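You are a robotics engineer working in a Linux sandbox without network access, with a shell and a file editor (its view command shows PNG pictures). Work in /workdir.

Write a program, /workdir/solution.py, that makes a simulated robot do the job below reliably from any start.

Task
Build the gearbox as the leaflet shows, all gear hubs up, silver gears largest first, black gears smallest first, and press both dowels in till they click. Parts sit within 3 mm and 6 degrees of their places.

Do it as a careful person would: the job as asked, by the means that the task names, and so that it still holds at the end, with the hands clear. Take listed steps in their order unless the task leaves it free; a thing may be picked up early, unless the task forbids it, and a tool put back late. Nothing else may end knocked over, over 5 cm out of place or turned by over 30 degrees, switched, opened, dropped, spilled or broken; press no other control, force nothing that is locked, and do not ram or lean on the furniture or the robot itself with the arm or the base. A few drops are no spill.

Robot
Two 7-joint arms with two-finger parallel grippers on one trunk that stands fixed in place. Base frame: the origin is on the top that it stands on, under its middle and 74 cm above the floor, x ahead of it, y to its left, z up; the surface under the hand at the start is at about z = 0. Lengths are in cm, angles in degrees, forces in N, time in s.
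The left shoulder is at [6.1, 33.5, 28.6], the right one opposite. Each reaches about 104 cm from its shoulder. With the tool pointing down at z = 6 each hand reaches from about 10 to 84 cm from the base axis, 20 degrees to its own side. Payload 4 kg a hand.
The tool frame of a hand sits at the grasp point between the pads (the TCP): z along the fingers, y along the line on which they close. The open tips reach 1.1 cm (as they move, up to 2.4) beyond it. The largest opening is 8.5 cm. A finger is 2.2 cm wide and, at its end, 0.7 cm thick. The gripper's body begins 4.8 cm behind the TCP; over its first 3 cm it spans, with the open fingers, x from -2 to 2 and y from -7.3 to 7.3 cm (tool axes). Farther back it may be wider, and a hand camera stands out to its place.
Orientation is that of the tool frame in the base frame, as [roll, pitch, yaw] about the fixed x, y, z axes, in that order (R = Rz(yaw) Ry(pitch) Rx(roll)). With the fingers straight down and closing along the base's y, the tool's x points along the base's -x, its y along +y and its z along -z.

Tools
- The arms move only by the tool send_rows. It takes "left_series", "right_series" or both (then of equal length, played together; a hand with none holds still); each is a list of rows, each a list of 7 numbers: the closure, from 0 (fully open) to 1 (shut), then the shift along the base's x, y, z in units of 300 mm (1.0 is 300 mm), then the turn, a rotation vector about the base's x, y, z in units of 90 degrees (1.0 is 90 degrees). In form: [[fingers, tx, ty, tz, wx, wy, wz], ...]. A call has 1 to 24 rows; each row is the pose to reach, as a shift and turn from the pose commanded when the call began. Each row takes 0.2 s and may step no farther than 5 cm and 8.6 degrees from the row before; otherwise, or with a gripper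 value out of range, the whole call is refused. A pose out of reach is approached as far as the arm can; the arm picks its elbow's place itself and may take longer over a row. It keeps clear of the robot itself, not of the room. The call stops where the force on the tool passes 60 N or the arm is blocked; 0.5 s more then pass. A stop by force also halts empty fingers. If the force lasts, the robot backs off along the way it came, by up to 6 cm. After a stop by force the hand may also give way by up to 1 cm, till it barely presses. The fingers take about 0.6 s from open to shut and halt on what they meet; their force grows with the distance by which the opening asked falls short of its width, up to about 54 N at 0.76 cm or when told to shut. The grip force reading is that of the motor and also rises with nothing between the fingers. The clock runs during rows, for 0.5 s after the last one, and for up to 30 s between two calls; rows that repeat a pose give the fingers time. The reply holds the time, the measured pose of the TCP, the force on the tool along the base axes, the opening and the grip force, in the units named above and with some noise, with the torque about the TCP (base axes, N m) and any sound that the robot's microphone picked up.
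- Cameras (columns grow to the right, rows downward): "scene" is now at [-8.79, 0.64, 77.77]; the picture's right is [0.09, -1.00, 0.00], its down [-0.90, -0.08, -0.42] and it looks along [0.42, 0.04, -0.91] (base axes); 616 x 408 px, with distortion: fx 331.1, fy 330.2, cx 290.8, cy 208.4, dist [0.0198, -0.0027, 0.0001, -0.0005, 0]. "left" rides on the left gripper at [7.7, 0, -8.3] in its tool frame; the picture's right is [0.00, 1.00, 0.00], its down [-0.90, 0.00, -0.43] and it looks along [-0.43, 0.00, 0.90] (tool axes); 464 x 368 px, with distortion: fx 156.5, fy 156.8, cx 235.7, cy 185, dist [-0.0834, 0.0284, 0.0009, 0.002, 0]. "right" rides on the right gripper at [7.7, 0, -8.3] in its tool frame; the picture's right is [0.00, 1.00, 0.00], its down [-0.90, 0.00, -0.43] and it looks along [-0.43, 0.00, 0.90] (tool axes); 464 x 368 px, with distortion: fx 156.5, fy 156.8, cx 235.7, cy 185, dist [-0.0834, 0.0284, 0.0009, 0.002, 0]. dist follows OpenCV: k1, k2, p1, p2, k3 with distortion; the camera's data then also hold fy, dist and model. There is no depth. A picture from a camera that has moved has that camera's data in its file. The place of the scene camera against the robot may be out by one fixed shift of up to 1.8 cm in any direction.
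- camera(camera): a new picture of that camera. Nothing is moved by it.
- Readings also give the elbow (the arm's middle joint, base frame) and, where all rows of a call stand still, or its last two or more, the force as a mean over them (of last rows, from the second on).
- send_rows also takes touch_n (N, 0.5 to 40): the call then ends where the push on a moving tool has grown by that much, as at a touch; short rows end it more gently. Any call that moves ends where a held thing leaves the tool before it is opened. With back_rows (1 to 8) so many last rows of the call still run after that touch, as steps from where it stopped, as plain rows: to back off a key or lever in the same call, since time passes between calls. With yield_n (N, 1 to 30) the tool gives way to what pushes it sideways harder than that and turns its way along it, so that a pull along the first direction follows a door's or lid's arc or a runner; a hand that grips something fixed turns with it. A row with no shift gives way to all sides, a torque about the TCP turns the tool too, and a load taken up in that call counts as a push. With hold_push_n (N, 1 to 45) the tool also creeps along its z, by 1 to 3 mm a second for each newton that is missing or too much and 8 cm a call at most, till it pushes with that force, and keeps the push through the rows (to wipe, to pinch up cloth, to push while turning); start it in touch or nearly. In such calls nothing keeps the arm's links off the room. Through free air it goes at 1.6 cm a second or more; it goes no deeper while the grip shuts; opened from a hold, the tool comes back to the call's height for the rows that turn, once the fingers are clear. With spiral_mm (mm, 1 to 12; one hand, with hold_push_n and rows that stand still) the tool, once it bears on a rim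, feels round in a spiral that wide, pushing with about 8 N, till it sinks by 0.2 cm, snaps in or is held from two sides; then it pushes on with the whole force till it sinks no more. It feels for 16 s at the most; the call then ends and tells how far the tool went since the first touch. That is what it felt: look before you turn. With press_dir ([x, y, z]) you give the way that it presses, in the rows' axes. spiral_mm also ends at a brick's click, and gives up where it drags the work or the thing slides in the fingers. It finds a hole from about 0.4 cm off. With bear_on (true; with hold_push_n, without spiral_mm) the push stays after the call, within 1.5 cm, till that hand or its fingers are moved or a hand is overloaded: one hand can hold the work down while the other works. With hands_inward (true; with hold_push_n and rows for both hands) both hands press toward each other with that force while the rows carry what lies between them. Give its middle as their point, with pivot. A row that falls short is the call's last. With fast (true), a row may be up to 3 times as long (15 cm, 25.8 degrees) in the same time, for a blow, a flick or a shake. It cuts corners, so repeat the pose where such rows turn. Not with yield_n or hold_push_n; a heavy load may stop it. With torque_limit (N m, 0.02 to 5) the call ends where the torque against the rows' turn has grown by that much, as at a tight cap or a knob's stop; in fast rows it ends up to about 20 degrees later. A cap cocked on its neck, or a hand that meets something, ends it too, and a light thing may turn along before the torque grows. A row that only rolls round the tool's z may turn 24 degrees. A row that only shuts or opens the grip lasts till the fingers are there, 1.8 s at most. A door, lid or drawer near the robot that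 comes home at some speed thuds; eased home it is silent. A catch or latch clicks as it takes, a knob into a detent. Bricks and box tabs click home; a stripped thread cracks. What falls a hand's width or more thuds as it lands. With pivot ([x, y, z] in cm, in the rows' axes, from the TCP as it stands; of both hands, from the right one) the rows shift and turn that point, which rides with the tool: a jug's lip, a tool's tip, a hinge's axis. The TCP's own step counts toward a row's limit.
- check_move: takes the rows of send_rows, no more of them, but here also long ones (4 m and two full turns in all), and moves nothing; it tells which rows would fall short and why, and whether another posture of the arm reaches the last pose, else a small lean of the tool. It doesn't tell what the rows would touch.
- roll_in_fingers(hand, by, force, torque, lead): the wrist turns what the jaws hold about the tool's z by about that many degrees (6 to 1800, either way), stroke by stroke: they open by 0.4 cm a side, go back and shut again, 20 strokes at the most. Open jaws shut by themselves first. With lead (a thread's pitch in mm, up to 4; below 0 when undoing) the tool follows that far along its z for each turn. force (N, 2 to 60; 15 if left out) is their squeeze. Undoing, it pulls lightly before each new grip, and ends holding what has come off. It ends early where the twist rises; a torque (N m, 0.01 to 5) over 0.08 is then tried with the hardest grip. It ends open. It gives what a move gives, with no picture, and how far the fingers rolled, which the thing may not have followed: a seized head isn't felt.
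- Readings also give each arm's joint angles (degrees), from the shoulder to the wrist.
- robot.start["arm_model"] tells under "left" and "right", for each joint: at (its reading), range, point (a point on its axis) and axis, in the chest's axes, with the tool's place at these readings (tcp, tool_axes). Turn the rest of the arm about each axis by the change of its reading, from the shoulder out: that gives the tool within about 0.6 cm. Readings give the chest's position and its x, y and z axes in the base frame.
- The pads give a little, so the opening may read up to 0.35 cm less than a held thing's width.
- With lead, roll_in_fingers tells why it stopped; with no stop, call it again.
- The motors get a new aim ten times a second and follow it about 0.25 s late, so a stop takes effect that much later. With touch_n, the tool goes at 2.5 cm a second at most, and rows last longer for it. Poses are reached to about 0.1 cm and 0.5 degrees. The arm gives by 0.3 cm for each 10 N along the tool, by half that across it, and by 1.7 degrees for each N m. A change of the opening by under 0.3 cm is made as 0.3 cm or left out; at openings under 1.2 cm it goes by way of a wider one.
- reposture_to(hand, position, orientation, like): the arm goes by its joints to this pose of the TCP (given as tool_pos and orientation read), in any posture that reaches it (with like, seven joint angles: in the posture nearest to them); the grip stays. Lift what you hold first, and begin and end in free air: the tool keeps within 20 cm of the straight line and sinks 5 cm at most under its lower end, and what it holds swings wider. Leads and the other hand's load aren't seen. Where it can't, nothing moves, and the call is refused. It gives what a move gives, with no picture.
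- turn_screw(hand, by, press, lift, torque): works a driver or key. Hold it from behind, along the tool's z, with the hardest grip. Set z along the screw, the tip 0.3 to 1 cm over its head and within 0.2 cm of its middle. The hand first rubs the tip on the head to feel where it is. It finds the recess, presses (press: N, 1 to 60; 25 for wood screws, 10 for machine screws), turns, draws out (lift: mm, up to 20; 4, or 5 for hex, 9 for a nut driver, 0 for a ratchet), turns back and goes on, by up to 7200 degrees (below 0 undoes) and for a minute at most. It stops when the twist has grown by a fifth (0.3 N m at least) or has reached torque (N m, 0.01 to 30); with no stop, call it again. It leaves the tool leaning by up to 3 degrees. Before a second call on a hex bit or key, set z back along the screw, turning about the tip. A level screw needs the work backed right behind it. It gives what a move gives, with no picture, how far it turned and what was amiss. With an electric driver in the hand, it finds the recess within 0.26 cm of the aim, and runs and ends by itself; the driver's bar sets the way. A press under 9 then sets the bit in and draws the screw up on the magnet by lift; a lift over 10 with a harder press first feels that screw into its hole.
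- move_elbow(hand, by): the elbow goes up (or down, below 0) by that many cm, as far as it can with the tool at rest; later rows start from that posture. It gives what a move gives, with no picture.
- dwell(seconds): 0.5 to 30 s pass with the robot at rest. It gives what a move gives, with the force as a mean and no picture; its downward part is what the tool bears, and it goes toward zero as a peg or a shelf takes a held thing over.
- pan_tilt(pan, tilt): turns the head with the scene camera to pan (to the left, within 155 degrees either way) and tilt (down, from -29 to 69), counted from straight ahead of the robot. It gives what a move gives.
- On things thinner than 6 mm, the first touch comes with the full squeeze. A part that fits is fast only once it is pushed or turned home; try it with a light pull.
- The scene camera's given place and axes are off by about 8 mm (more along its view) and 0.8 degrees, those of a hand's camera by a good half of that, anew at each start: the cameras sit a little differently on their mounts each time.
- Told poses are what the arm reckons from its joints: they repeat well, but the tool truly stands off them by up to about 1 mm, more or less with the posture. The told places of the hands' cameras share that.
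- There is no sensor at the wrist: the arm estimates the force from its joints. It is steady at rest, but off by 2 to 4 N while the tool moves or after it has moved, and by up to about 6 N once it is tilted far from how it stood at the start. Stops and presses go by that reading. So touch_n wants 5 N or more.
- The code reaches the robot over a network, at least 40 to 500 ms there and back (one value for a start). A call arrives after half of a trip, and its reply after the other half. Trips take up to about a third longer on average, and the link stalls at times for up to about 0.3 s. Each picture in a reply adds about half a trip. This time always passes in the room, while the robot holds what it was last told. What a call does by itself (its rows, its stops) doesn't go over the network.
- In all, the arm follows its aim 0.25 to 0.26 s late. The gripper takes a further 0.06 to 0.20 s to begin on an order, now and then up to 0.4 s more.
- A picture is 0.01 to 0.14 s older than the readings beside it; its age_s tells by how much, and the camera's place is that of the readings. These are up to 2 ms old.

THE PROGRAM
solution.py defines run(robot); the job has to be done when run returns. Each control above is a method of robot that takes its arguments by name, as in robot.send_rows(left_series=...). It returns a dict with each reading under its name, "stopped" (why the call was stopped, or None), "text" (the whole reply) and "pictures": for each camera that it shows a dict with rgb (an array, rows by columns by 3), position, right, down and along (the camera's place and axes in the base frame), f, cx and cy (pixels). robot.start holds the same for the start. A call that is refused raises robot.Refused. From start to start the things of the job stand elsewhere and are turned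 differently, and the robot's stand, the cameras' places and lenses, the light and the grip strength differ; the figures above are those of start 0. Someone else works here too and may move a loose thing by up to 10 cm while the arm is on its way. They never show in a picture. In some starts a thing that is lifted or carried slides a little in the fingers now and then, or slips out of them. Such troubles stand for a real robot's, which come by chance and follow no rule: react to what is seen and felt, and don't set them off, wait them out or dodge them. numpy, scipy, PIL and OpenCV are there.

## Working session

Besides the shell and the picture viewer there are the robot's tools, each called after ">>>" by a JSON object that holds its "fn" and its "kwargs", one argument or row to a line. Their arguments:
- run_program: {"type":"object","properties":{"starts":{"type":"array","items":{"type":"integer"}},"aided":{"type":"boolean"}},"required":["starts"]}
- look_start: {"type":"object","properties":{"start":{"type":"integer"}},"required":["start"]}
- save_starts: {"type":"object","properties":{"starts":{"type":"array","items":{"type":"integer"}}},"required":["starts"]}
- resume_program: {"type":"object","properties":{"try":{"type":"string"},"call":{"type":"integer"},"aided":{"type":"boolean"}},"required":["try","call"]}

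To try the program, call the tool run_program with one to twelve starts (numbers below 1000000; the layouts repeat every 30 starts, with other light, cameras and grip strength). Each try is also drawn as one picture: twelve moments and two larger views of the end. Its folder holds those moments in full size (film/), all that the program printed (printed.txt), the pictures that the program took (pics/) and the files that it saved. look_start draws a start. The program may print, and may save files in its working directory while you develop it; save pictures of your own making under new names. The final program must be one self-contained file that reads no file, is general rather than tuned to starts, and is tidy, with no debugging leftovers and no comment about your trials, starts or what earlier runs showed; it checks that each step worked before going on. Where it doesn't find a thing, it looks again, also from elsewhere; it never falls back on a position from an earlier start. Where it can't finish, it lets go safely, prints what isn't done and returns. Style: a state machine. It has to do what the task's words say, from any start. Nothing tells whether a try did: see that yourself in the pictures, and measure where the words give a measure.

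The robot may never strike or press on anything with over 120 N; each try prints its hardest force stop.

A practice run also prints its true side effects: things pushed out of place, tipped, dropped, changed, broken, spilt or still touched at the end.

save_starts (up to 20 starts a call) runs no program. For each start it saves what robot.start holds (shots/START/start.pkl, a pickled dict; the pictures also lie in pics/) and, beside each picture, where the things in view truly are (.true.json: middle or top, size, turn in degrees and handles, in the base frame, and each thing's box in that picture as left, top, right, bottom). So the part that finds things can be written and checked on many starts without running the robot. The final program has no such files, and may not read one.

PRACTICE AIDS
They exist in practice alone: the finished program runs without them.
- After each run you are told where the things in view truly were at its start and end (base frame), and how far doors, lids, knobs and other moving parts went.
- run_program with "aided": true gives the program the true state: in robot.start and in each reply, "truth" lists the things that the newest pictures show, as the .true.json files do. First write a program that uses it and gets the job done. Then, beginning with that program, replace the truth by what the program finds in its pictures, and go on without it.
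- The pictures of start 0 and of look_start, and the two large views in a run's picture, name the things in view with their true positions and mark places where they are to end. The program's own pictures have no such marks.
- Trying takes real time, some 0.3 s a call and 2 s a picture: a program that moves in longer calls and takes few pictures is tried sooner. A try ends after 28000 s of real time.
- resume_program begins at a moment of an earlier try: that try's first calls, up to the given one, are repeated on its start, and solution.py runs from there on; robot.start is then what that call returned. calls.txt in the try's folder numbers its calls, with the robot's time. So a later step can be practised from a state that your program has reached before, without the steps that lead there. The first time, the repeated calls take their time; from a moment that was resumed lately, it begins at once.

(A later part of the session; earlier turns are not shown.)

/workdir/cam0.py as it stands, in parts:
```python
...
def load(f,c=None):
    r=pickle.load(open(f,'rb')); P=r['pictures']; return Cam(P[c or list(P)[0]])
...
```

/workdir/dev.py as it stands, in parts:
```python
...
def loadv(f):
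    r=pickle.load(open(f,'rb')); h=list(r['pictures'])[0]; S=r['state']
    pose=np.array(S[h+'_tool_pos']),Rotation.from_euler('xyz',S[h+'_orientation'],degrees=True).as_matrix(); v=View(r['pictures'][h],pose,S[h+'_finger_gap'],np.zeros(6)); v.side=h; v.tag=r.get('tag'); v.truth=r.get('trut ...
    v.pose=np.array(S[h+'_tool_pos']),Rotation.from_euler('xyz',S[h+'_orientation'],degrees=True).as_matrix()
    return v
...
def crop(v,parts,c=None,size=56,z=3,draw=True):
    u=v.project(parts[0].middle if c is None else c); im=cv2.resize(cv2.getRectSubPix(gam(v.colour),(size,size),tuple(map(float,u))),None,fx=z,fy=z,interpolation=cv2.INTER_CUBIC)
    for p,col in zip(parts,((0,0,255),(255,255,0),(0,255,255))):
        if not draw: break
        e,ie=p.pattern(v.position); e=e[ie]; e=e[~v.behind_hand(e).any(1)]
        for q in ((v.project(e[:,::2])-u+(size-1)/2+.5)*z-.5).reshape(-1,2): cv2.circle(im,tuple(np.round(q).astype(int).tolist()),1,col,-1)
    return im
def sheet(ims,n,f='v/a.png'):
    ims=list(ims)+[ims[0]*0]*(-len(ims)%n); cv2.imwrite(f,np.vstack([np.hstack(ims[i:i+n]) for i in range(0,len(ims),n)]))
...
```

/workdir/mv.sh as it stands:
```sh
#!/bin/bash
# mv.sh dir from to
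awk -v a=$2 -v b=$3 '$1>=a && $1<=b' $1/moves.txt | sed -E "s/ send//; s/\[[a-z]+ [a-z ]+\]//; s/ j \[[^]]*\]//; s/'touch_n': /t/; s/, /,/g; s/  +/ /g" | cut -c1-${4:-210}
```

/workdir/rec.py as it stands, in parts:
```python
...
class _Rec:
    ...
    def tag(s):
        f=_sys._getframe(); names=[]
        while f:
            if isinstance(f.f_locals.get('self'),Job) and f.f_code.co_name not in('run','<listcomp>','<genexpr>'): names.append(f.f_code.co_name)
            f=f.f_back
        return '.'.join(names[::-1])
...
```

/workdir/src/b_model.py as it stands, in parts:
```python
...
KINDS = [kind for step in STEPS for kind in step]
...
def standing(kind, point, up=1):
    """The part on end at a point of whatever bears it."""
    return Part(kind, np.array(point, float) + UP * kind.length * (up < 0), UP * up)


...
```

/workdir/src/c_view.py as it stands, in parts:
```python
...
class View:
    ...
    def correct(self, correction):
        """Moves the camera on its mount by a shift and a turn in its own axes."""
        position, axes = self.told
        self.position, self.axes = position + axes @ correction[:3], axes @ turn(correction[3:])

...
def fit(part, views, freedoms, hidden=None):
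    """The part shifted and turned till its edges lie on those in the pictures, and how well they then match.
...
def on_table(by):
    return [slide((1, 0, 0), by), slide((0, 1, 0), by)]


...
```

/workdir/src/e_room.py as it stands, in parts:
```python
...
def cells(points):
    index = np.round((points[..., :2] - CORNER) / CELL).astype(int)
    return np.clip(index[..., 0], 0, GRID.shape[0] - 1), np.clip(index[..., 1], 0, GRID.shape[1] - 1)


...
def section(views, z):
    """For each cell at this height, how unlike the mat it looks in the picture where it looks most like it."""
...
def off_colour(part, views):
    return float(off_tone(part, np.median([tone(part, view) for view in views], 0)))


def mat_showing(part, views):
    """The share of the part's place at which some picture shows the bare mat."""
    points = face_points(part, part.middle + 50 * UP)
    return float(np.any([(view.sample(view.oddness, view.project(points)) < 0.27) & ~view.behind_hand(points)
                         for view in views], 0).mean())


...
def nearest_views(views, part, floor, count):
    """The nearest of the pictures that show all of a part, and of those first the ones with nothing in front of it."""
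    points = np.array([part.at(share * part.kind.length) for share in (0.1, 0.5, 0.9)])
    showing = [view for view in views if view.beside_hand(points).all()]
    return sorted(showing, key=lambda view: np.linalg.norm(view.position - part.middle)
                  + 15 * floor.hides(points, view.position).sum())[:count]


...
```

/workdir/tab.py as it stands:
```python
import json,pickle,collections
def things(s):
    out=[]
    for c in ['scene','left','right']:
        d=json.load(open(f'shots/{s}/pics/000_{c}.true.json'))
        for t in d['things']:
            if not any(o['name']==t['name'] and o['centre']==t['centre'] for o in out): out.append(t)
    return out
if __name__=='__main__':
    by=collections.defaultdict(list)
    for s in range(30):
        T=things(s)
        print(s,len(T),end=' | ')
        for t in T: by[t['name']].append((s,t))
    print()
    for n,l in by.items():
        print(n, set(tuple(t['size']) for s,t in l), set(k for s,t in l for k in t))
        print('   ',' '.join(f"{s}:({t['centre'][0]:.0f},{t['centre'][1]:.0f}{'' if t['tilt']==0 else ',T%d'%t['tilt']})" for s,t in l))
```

>>> {"fn": "run_program", "kwargs": {
  "starts": [98,96,115],
  "aided": true
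}}

```text
start 98: the program ran to its end; ended at 428 s after 178 calls; force stops 0; side effects: none; picture: runs/028_start98/film.png
truly, at the start (base frame, cm): black mainshaft middle [39.3, -27.1, 6.7], turned -93.0 degrees; silver layshaft middle [39.0, -32.1, 6.0], turned -93.0 degrees; short kick spindle middle [44.5, -6.9, 0.9], turned -160.0 degrees; largest silver gear middle [24.0, 37.6, 0.8], turned 84.0 degrees; large silver gear middle [7.9, 14.0, 0.8], turned -50.0 degrees; medium silver gear middle [46.7, 42.4, 0.8], turned -9.0 degrees; small silver gear middle [17.0, 13.1, 0.8], turned -105.0 degrees; small black gear middle [26.8, 15.8, 0.8], turned 168.0 degrees; medium black gear middle [41.1, 15.4, 0.8], turned -163.0 degrees; large black gear middle [42.1, 2.8, 0.8], turned 1.0 degrees; kick pinion middle [14.7, -12.5, 0.8], turned 21.0 degrees; kick ratchet middle [25.8, -26.2, 0.5], turned 27.0 degrees; sealed bearing middle [13.0, -0.6, 0.5], turned -69.0 degrees; sealed bearing middle [40.2, -10.8, 0.5], turned 143.0 degrees; hollow dowel middle [48.9, -40.6, 0.6], turned -62.0 degrees; hollow dowel middle [45.4, -33.9, 0.6], turned 137.0 degrees
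truly, at the end (base frame, cm): black mainshaft middle [39.3, -27.1, 6.7], turned -93.0 degrees; silver layshaft middle [39.0, -32.1, 6.0], turned -93.0 degrees; short kick spindle middle [21.9, 24.0, 0.9], turned 102.0 degrees; largest silver gear middle [24.0, 37.6, 0.8], turned 84.0 degrees; large silver gear middle [7.9, 14.0, 0.8], turned -50.0 degrees; medium silver gear middle [46.7, 42.4, 0.8], turned -9.0 degrees; small silver gear middle [17.0, 13.1, 0.8], turned -105.0 degrees; small black gear middle [26.8, 15.8, 0.8], turned 168.0 degrees; medium black gear middle [41.1, 15.4, 0.8], turned -163.0 degrees; large black gear middle [42.1, 2.8, 0.8], turned 1.0 degrees; kick pinion middle [14.7, -12.5, 0.8], turned 21.0 degrees; kick ratchet middle [25.8, -26.2, 0.5], turned 27.0 degrees; sealed bearing middle [13.0, -0.6, 0.5], turned -69.0 degrees; sealed bearing middle [40.2, -10.8, 0.5], turned 143.0 degrees; hollow dowel middle [48.9, -40.6, 0.6], turned -62.0 degrees; hollow dowel middle [45.4, -33.9, 0.6], turned 137.0 degrees
confirm short kick spindle [ 0.13 -0.2   0.  ] 0.41 0.00 0.00
HAND_OVER short kick spindle: the left arm stopped short: out of reach
confirm short kick spindle [ 0.18 -0.51  0.  ] 0.40 0.00 0.00
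HAND_OVER short kick spindle: the left arm stopped short: out of reach
confirm short kick spindle [ 0.01 -0.22  0.  ] 0.38 0.00 0.00
HAND_OVER short kick spindle: the left arm stopped short: out of reach
confirm short kick spindle [-0.07 -0.07  0.  ] 0.39 0.00 0.00
HAND_OVER short kick spindle: the left arm stopped short: out of reach
confirm short kick spindle [ 0.04 -0.13  0.  ] 0.39 0.00 0.00
HAND_OVER short kick spindle: the left arm stopped short: out of reach
Not fitted: short kick spindle (kick), silver layshaft (lay), black mainshaft (main), kick pinion (kick), largest silver gear (lay), kick ratchet (kick), small black gear (main), large silver gear (lay), medium black gear (main), medium silver gear (lay), large black gear (main), small silver gear (lay), sealed bearing (main), sealed bearing (lay), hollow dowel (near boss), hollow dowel (far boss)
time 428.4 calls 178 pics 40 cpu 26

start 96: the program ran to its end; ended at 2810 s after 1081 calls; force stops 0; side effects: none; picture: runs/028_start96/film.png
truly, at the start (base frame, cm): black mainshaft middle [44.1, -24.0, 6.7], turned -85.0 degrees; silver layshaft middle [44.5, -28.9, 6.0], turned -85.0 degrees; short kick spindle middle [18.8, -0.1, 3.8], turned 77.0 degrees; largest silver gear middle [34.4, 35.0, 0.8], turned 116.0 degrees; large silver gear middle [45.7, 9.4, 0.8], turned -21.0 degrees; medium silver gear middle [29.2, 26.7, 0.8], turned 96.0 degrees; small silver gear middle [43.9, 32.7, 0.8], turned 127.0 degrees; small black gear middle [19.8, 14.9, 0.8], turned -45.0 degrees; medium black gear middle [17.6, 27.3, 0.8], turned 128.0 degrees; large black gear middle [15.3, 39.0, 0.8], turned 21.0 degrees; kick pinion middle [18.6, 7.5, 0.8], turned 56.0 degrees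; kick ratchet middle [24.7, 5.4, 0.5], turned -79.0 degrees; sealed bearing middle [44.8, -14.3, 0.5], turned -164.0 degrees; sealed bearing middle [53.4, -22.6, 0.5], turned -140.0 degrees; hollow dowel middle [28.9, -11.9, 1.7], turned 0.0 degrees; hollow dowel middle [33.2, -38.9, 0.6], turned -6.0 degrees
truly, at the end (base frame, cm): black mainshaft middle [33.5, 1.4, 8.3], turned -13.0 degrees; silver layshaft middle [33.5, -2.8, 7.6], turned -24.0 degrees; short kick spindle middle [31.9, -7.2, 6.1], turned 84.0 degrees; largest silver gear middle [33.5, -2.8, 5.3], turned 44.0 degrees; large silver gear middle [33.5, -2.8, 6.9], turned -21.0 degrees; medium silver gear middle [33.5, -2.8, 8.5], turned -173.0 degrees; small silver gear middle [33.5, -2.8, 10.1], turned 157.0 degrees; small black gear middle [33.5, 1.4, 6.9], turned -15.0 degrees; medium black gear middle [33.5, 1.4, 8.5], turned -155.0 degrees; large black gear middle [33.5, 1.4, 10.1], turned 57.0 degrees; kick pinion middle [31.9, -7.3, 5.3], turned -79.0 degrees; kick ratchet middle [31.9, -7.2, 6.6], turned 26.0 degrees; sealed bearing middle [33.5, 1.4, 11.4], turned -28.0 degrees; sealed bearing middle [33.5, -2.8, 11.4], turned 26.0 degrees; hollow dowel middle [28.9, -11.9, 1.7], turned 0.0 degrees; hollow dowel middle [21.7, 24.0, 1.2], turned 98.0 degrees
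out of the fingers
verify hollow dowel [ 28.83 -11.87   1.61] [ 28.88 -11.97   1.75] [ 0.98  0.09 -0.16] -0.42116600242123675
verify hollow dowel [37.77 16.58  1.49] [37.78 16.06  1.49] [-0.99  0.05  0.12] -0.11248983275195823
verify hollow dowel [27.25 15.16  1.57] [27.5  14.91  1.57] [-0.    0.94  0.35] -0.24308521181373643
verify hollow dowel [ 28.72 -10.74   4.17] [ 28.71 -10.72   4.15] [0.6  0.62 0.51] -0.15472403176111926
CHOOSE hollow dowel: it is not in sight
verify hollow dowel [ 28.91 -11.95   1.83] [ 28.84 -11.95   1.71] [ 0.96  0.05 -0.26] -0.38902484400350545
verify hollow dowel [30.57  9.14  4.74] [30.57  9.14  4.74] [1.   0.08 0.  ] -0.31552514089237566
confirm hollow dowel [-0.13  0.25  0.  ] 0.41 1.14 0.00
PICK hollow dowel: the fingers closed to 0.00 cm, not to 1.20
verify hollow dowel [ 28.88 -12.03   1.5 ] [ 28.86 -11.99   1.75] [ 0.97  0.03 -0.23] -0.413315603866506
verify hollow dowel [34.03  9.54  4.74] [34.03  9.54  4.74] [0.99 0.11 0.  ] -0.3463904861609141
confirm hollow dowel [ 0.6  -0.82  0.  ] 0.37 0.00 0.00
PICK hollow dowel: the fingers closed to 0.00 cm, not to 1.20
verify hollow dowel [ 28.85 -11.93   1.81] [ 28.79 -11.92   1.81] [-0.93  0.01  0.36] -0.3764829179991123
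verify hollow dowel [30.57  9.36  4.74] [30.57  9.36  4.74] [1.   0.06 0.  ] -0.32284298419952395
confirm hollow dowel [-0.16 -0.08  0.  ] 0.42 1.16 0.00
PICK hollow dowel: the fingers closed to 0.00 cm, not to 1.20
verify hollow dowel [ 28.86 -11.99   1.76] [ 28.8  -12.09   1.76] [ 0.99  0.1  -0.06] -0.3784824665387471
verify hollow dowel [39.06  7.12  5.61] [39.06  7.14  5.61] [-0.01  0.97  0.24] -0.30994752868219766
confirm hollow dowel [ 0.23 -0.33  0.  ] 0.11 0.05 0.00
PICK hollow dowel: it is not where it was seen
verify hollow dowel [ 28.9  -12.     1.85] [ 28.89 -11.96   1.81] [ 0.98  0.05 -0.17] -0.42684180474103384
verify hollow dowel [34.01  9.52  4.74] [34.16  9.17  4.62] [ 0.98 -0.13  0.14] -0.34392951355739076
confirm hollow dowel [-0.05 -0.67  0.  ] 0.39 0.02 0.00
PICK hollow dowel: the fingers closed to 0.00 cm, not to 1.20
verify hollow dowel [ 28.87 -11.91   1.69] [ 28.89 -11.89   1.71] [ 0.99  0.06 -0.15] -0.41588598343459043
verify hollow dowel [34.03  9.51  4.74] [34.03  9.27  5.01] [ 0.99 -0.03 -0.1 ] -0.3450750607252121
confirm hollow dowel [-1.16  0.44  0.  ] 0.38 0.62 0.00
PICK hollow dowel: the fingers closed to 0.00 cm, not to 1.20
Not fitted: hollow dowel (near boss), hollow dowel (far boss)
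time 2809.8 calls 1081 pics 297 cpu 741

start 115: the program ran to its end; ended at 862 s after 362 calls; force stops 0; side effects: none; picture: runs/028_start115/film.png
truly, at the start (base frame, cm): black mainshaft middle [43.4, -25.0, 6.7], turned -113.0 degrees; silver layshaft middle [41.5, -29.6, 6.0], turned -113.0 degrees; short kick spindle middle [27.9, -29.3, 3.8], turned 178.0 degrees; largest silver gear middle [16.2, 36.4, 0.8], turned -90.0 degrees; large silver gear middle [33.8, 28.3, 0.8], turned 173.0 degrees; medium silver gear middle [53.3, 45.2, 0.8], turned -52.0 degrees; small silver gear middle [14.6, 23.6, 0.8], turned -121.0 degrees; small black gear middle [20.4, 29.9, 0.8], turned -114.0 degrees; medium black gear middle [34.0, 35.3, 0.8], turned -172.0 degrees; large black gear middle [47.6, 32.4, 0.8], turned -29.0 degrees; kick pinion middle [26.8, -15.9, 0.8], turned 13.0 degrees; kick ratchet middle [39.5, -18.0, 0.5], turned -68.0 degrees; sealed bearing middle [46.8, 0.9, 0.5], turned -57.0 degrees; sealed bearing middle [13.9, -19.9, 0.5], turned 35.0 degrees; hollow dowel middle [12.6, -20.5, 1.6], turned -135.0 degrees; hollow dowel middle [50.6, -30.8, 0.6], turned -148.0 degrees
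truly, at the end (base frame, cm): black mainshaft middle [43.4, -25.0, 6.7], turned -113.0 degrees; silver layshaft middle [41.5, -29.6, 6.0], turned -113.0 degrees; short kick spindle middle [27.9, -29.3, 3.8], turned 178.0 degrees; largest silver gear middle [16.2, 36.4, 0.8], turned -90.0 degrees; large silver gear middle [33.8, 28.3, 0.8], turned 173.0 degrees; medium silver gear middle [53.3, 45.2, 0.8], turned -52.0 degrees; small silver gear middle [14.6, 23.6, 0.8], turned -121.0 degrees; small black gear middle [20.4, 29.9, 0.8], turned -114.0 degrees; medium black gear middle [34.0, 35.3, 0.8], turned -172.0 degrees; large black gear middle [47.6, 32.4, 0.8], turned -29.0 degrees; kick pinion middle [26.8, -15.9, 0.8], turned 13.0 degrees; kick ratchet middle [39.5, -18.0, 0.5], turned -68.0 degrees; sealed bearing middle [46.8, 0.9, 0.5], turned -57.0 degrees; sealed bearing middle [13.9, -19.9, 0.5], turned 35.0 degrees; hollow dowel middle [12.6, -20.5, 1.6], turned -135.0 degrees; hollow dowel middle [50.6, -30.8, 0.6], turned -148.0 degrees
SEARCH : the left arm stopped short: out of reach
SEARCH : the left arm stopped short: out of reach
SEARCH : the left arm stopped short: out of reach
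SEARCH : the left arm stopped short: out of reach
SEARCH : the left arm stopped short: out of reach
SEARCH : the left arm stopped short: out of reach
SEARCH : the left arm stopped short: out of reach
Not fitted: short kick spindle (kick), silver layshaft (lay), black mainshaft (main), kick pinion (kick), largest silver gear (lay), kick ratchet (kick), small black gear (main), large silver gear (lay), medium black gear (main), medium silver gear (lay), large black gear (main), small silver gear (lay), sealed bearing (main), sealed bearing (lay), hollow dowel (near boss), hollow dowel (far boss)
time 862.4 calls 362 pics 138 cpu 318
```

```bash
cd /workdir; f(){ grep -B$2 -m$3 "$4" $1/moves.txt | sed -E "s/ send//; s/'touch_n': /t/; s/, /,/g; s/  +/ /g" | cut -c1-330; }; f runs/028_start98 4 2 "out of reach"; echo; f runs/028_start115 2 1 "out of reach"; echo; grep -v "^verify\|^confirm" runs/028_start96/printed.txt | head -5; grep -B3 "left the tool" runs/028_start96/moves.txt | sed -E "s/ send//; s/'touch_n': /t/; s/, /,/g; s/  +/ /g" | cut -c1-250
```

```text
16 39.6 set_up.look_from [] l [28.05,-0.26,21.98] [-180,0,-90] F [1.2,-1.6,-0.5] gap 0.0 j [12,33,-68,101,33,68,1] 
17 PIC 6 set_up.look_from
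18 40.7 set_up.tour [] l [28.04,-0.26,21.97] [-180,0,-90] F [1.2,-1.7,-0.3] gap 0.0 j [12,33,-68,101,33,68,1] 
19 41.9 set_up.tour [] l [28.04,-0.26,21.97] [-180,0,-90] F [0.8,-1.6,-0.5] gap 0.0 j [12,33,-68,101,33,68,1] 
20 44.7 set_up.tour [] l move [28.01,-0.29,21.94] [-180,0,-90] F [2.1,-1.9,-0.4] gap 0.0 j [51,18,-7,103,2,60,32] ['left hand out of reach,approached as far as the arm can: row 1']
--
51 99.9 set_up.look_from [] r [27.99,-9.02,22.02] [180,0,90] F [0.1,0.8,-1.8] gap 0.0 j [-8,24,-74,113,26,62,13] 
52 PIC 21 set_up.look_from
53 101.0 set_up.tour [] r [27.99,-9.03,22.01] [180,0,90] F [0.2,0.8,-1.9] gap 0.0 j [-8,24,-74,113,26,62,13] 
54 102.1 set_up.tour [] r [27.99,-9.03,22.02] [180,0,90] F [0.2,0.8,-1.7] gap 0.0 j [-8,24,-74,113,26,62,13] 
55 104.0 set_up.tour [] r move [27.98,-9.01,22.03] [180,0,90] F [-1.6,-2.2,-1.0] gap 0.0 j [11,12,-43,114,10,58,31] ['right hand out of reach,approached as far as the arm can: row 1']

18 41.4 set_up.tour [] l [33.48,4.37,22.05] [-180,0,-90] F [0.9,0.4,-2.0] gap 0.0 j [2,32,-66,101,32,68,12] 
19 42.6 set_up.tour [] l [33.48,4.37,22.05] [-180,0,-90] F [0.9,0.4,-2.0] gap 0.0 j [2,32,-66,101,32,68,12] 
20 44.5 set_up.tour [] l move [33.46,4.32,22.01] [-180,0,-90] F [1.3,0.7,-1.4] gap 0.0 j [22,20,-32,102,13,61,31] ['left hand out of reach,approached as far as the arm can: row 1']

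PICK large silver gear: it is not where it was seen
INSERT hollow dowel: it slipped out of the fingers
SET_ASIDE hollow dowel: it slipped out of the fingers
CHOOSE hollow dowel: it is not in sight
PICK hollow dowel: the fingers closed to 0.00 cm, not to 1.20
461 1043.9 pick [hollow dowel] l [24.9,-20.15,5.98] [-179,0,-135] F [-0.2,-0.7,2.0] gap 2.64 j [73,48,5,80,-4,51,67] 
462 1045.8 pick [hollow dowel] l {t8} [24.9,-20.18,3.97] [-179,0,-135] F [0.5,-3.3,1.6] gap 2.64 j [73,50,4,81,-4,48,67] 
463 1047.4 pick.take_hold [hollow dowel] l [24.91,-20.19,4.0] [-179,0,-135] F [0.5,-3.3,1.9] gap 1.2 j [73,50,4,81,-4,48,67] 
464 1050.6 insert.travel [hollow dowel] l [24.19,-4.65,9.1] [-180,0,-80] F [-0.1,-2.0,1.1] gap 0.0 foot 5.13 j [79,32,20,110,-16,40,32] ['stopped in row 11 (left hand): the held thing left the tool']
--
552 1274.5 hand_over [hollow dowel] l [24.99,30.9,13.86] [-147,90,93] F [-0.5,-1.1,-2.3] gap 3.43 j [-18,70,26,107,-31,107,18] 
553 1280.0 hand_over.park.travel [hollow dowel] l [30.02,57.92,32.06] [180,0,35] F [-2.7,-3.4,-0.1] gap 3.43 j [-28,5,21,99,-2,76,14] 
554 1280.8 hand_over.park.travel [hollow dowel] l [30.01,57.91,32.04] [180,0,35] F [-2.7,-3.5,0.0] gap 3.43 j [-28,5,21,99,-2,76,14] 
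555 1285.9 set_aside.travel [hollow dowel] r [21.92,23.94,6.02] [-180,0,21] F [-1.2,-0.9,-1.3] gap 0.0 foot 2.05 j [74,52,0,72,0,56,-54] ['stopped in row 22 (right hand): the held thing left the tool']
```

```bash
cd /workdir; f(){ grep -B$2 -m$3 "$4" $1/moves.txt | sed -E "s/ send//; s/'touch_n': /t/; s/, /,/g; s/  +/ /g" | cut -c1-330; }; f runs/028_start98 5 1 "hand_over.*out of reach"; echo; f runs/028_start115 3 1 "search.*out of reach"; echo; ./mv.sh runs/028_start96 465 470 170;  ./mv.sh runs/028_start96 556 560 170; grep -n "PIC" runs/028_start96/moves.txt | awk -F'[: ]' '$2>555 && $2<600' | tr '\n' ' ' | cut -c1-400
```

```text
81 164.5 pick.take_hold [short kick spindle] r [44.47,-6.87,3.11] [180,12,124] F [-1.4,-1.8,-1.0] gap 1.49 j [32,45,-16,102,35,42,53] 
82 166.4 hand_over [short kick spindle] l [30.0,57.97,31.96] [-180,0,35] F [0.4,-0.6,0.3] gap 3.21 j [-11,5,39,100,-4,76,16] 
83 171.9 hand_over.travel [short kick spindle] r [15.66,-25.72,16.11] [179,80,-8] F [2.4,-0.6,-0.1] gap 1.49 foot 12.30 j [11,56,8,115,-14,91,4] 
84 175.0 hand_over.travel [short kick spindle] r [15.06,-25.92,18.49] [0,73,120] F [2.0,2.1,-1.2] gap 1.49 foot 15.29 j [-26,76,14,124,-24,95,22] 
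85 PIC 32 hand_over.has_slid
86 176.1 hand_over.travel [short kick spindle] l move [30.0,57.97,31.96] [-180,0,35] F [0.2,-0.7,0.2] gap 3.21 j [-11,5,39,100,-4,76,16] ['left hand out of reach,approached as far as the arm can: row 1']

74 134.7 set_up.tour [] r [30.12,-57.98,32.04] [180,0,-35] F [0.0,1.5,-1.1] gap 0.0 j [-26,5,22,99,-2,76,14] 
75 165.8 search.look_around [] l [30.05,58.1,32.07] [-180,0,35] F [0.4,-0.3,-1.5] gap 0.0 j [-24,6,25,98,-2,76,14] 
76 171.4 search.look_around.travel [] l [36.53,21.14,20.03] [-180,0,-70] F [0.9,1.1,-1.3] gap 0.0 j [11,11,-12,116,3,53,45] 
77 176.0 search.look_around.travel [] l [12.6,-20.38,16.31] [-180,0,-165] F [0.6,0.3,-0.8] gap 0.0 j [64,43,-35,79,25,66,63] ['left hand out of reach,approached as far as the arm can: row 20 (row 20: the arm would meet the other arm; short by 0.7 cm and 0.0 degrees)']

465 1052.0 recover l [24.19,-4.66,9.09] [-180,0,-80] F [0.1,-2.0,0.9] gap 2.59 
466 1053.5 survey.tour l [24.19,-4.69,22.04] [-180,0,-80] F [-0.4,-1.5,0.5] gap 2.59 
467 1055.0 survey.tour l [24.18,-4.69,22.02] [-180,0,-80] F [-0.4,-1.4,0.3] gap 0.0 
468 1057.7 survey.tour.look_from l [11.03,7.98,22.03] [-180,20,-80] F [2.8,-2.9,1.0] gap 0.0 
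469 PIC 92 survey.tour.look_from
470 1061.6 survey.tour.look_from l [26.03,2.01,22.04] [180,0,0] F [-1.3,-1.6,1.3] gap 0.0 
556 1287.3 recover r [21.96,23.94,6.0] [-180,0,21] F [-0.7,0.8,-2.3] gap 2.59 
557 1289.2 survey.tour r [21.93,23.97,22.08] [-180,0,21] F [0.2,1.2,-2.2] gap 2.59 
558 1290.9 survey.tour r [21.93,23.97,22.04] [-180,0,21] F [0.2,1.2,-2.1] gap 0.0 
559 1294.3 survey.tour.look_from r [11.0,-8.03,21.97] [-180,20,80] F [-0.1,1.4,0.2] gap 0.0 
560 PIC 118 survey.tour.look_from
560:560 PIC 118 survey.tour.look_from 562:562 PIC 119 survey.tour.look_from 564:564 PIC 120 survey.tour.look_from 566:566 PIC 121 survey.tour.look_from 568:568 PIC 122 survey.tour.look_from 570:570 PIC 123 survey.tour.look_from 572:572 PIC 124 survey.tour.look_from 574:574 PIC 125 survey.tour.look_from 576:576 PIC 126 survey.tour.look_from 582:582 PIC 127 survey.tour.look_from 584:584 PIC 128 surv
```

```bash
cd /workdir; grep -E "^(87|88|89|90) " runs/028_start98/moves.txt | sed -E "s/ send//; s/, /,/g; s/  +/ /g" | cut -c1-330; cat > m11.py <<'E'
from dev import *
d='runs/028_start96'; fs=sorted(glob.glob(d+'/p*.pkl')); V=[loadv(f) for f in fs[117:135]]
for v in V: o,y,c=pickle.load(open(f'{d}/{v.side}.cal','rb')); v.correct(c)
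print([v.tag[:6] for v in V]); c=np.array((21.7,24,1.2)); i,j=cells(c); s=np.s_[i-20:i+20,j-20:j+20]
ims=[cv2.resize(cv2.applyColorMap(np.clip(section(V,z)[s]/.54*255,0,255).astype(np.uint8),cv2.COLORMAP_TURBO),(160,160),interpolation=cv2.INTER_NEAREST) for z in(0.1,.5,1,1.5,1.9,2.2,2.4,2.6)]
class F: hides=staticmethod(lambda p,e: np.zeros(len(p),bool))
p=standing(KINDS[14],(21.7,24,0)); W=nearest_views(V,p,F,8); ims+=[crop(v,[],c,40,4) for v in W]; sheet(ims,8); q,s=fit(p,W[:3],on_table(.5)); print(s,off_colour(q,W[:3]),mat_showing(q,W[:5]))
E
python m11.py
```

```text
87 181.5 hand_over.travel [short kick spindle] l [38.47,20.67,23.61] [180,0,-62] F [1.0,-0.4,0.7] gap 3.21 j [26,10,6,110,-2,60,43] 
88 185.9 hand_over.travel [short kick spindle] l [16.44,-22.28,23.6] [-180,0,-146] F [1.0,-0.5,-0.5] gap 3.21 j [69,39,-20,66,13,77,58] ['left hand out of reach,approached as far as the arm can: row 19 (row 19: the arm would meet the other arm; short by 3.1 cm and 4.0 degrees)']
89 191.5 set_aside.park.travel [short kick spindle] l [37.98,29.57,23.72] [180,0,-41] F [0.9,-2.2,0.8] gap 3.21 j [16,7,11,114,-2,60,37] 
90 196.4 set_aside.park.travel [short kick spindle] l [30.04,57.99,32.03] [-180,0,35] F [1.8,-0.7,-0.5] gap 3.21 j [-10,6,40,99,-4,76,16] 
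['survey', 'survey', 'survey', 'survey', 'survey', 'survey', 'survey', 'survey', 'survey', 'survey', 'survey', 'survey', 'survey', 'survey', 'survey', 'survey', 'survey', 'survey']
0.33724815646807355 0.8750920344484167 0.0
```

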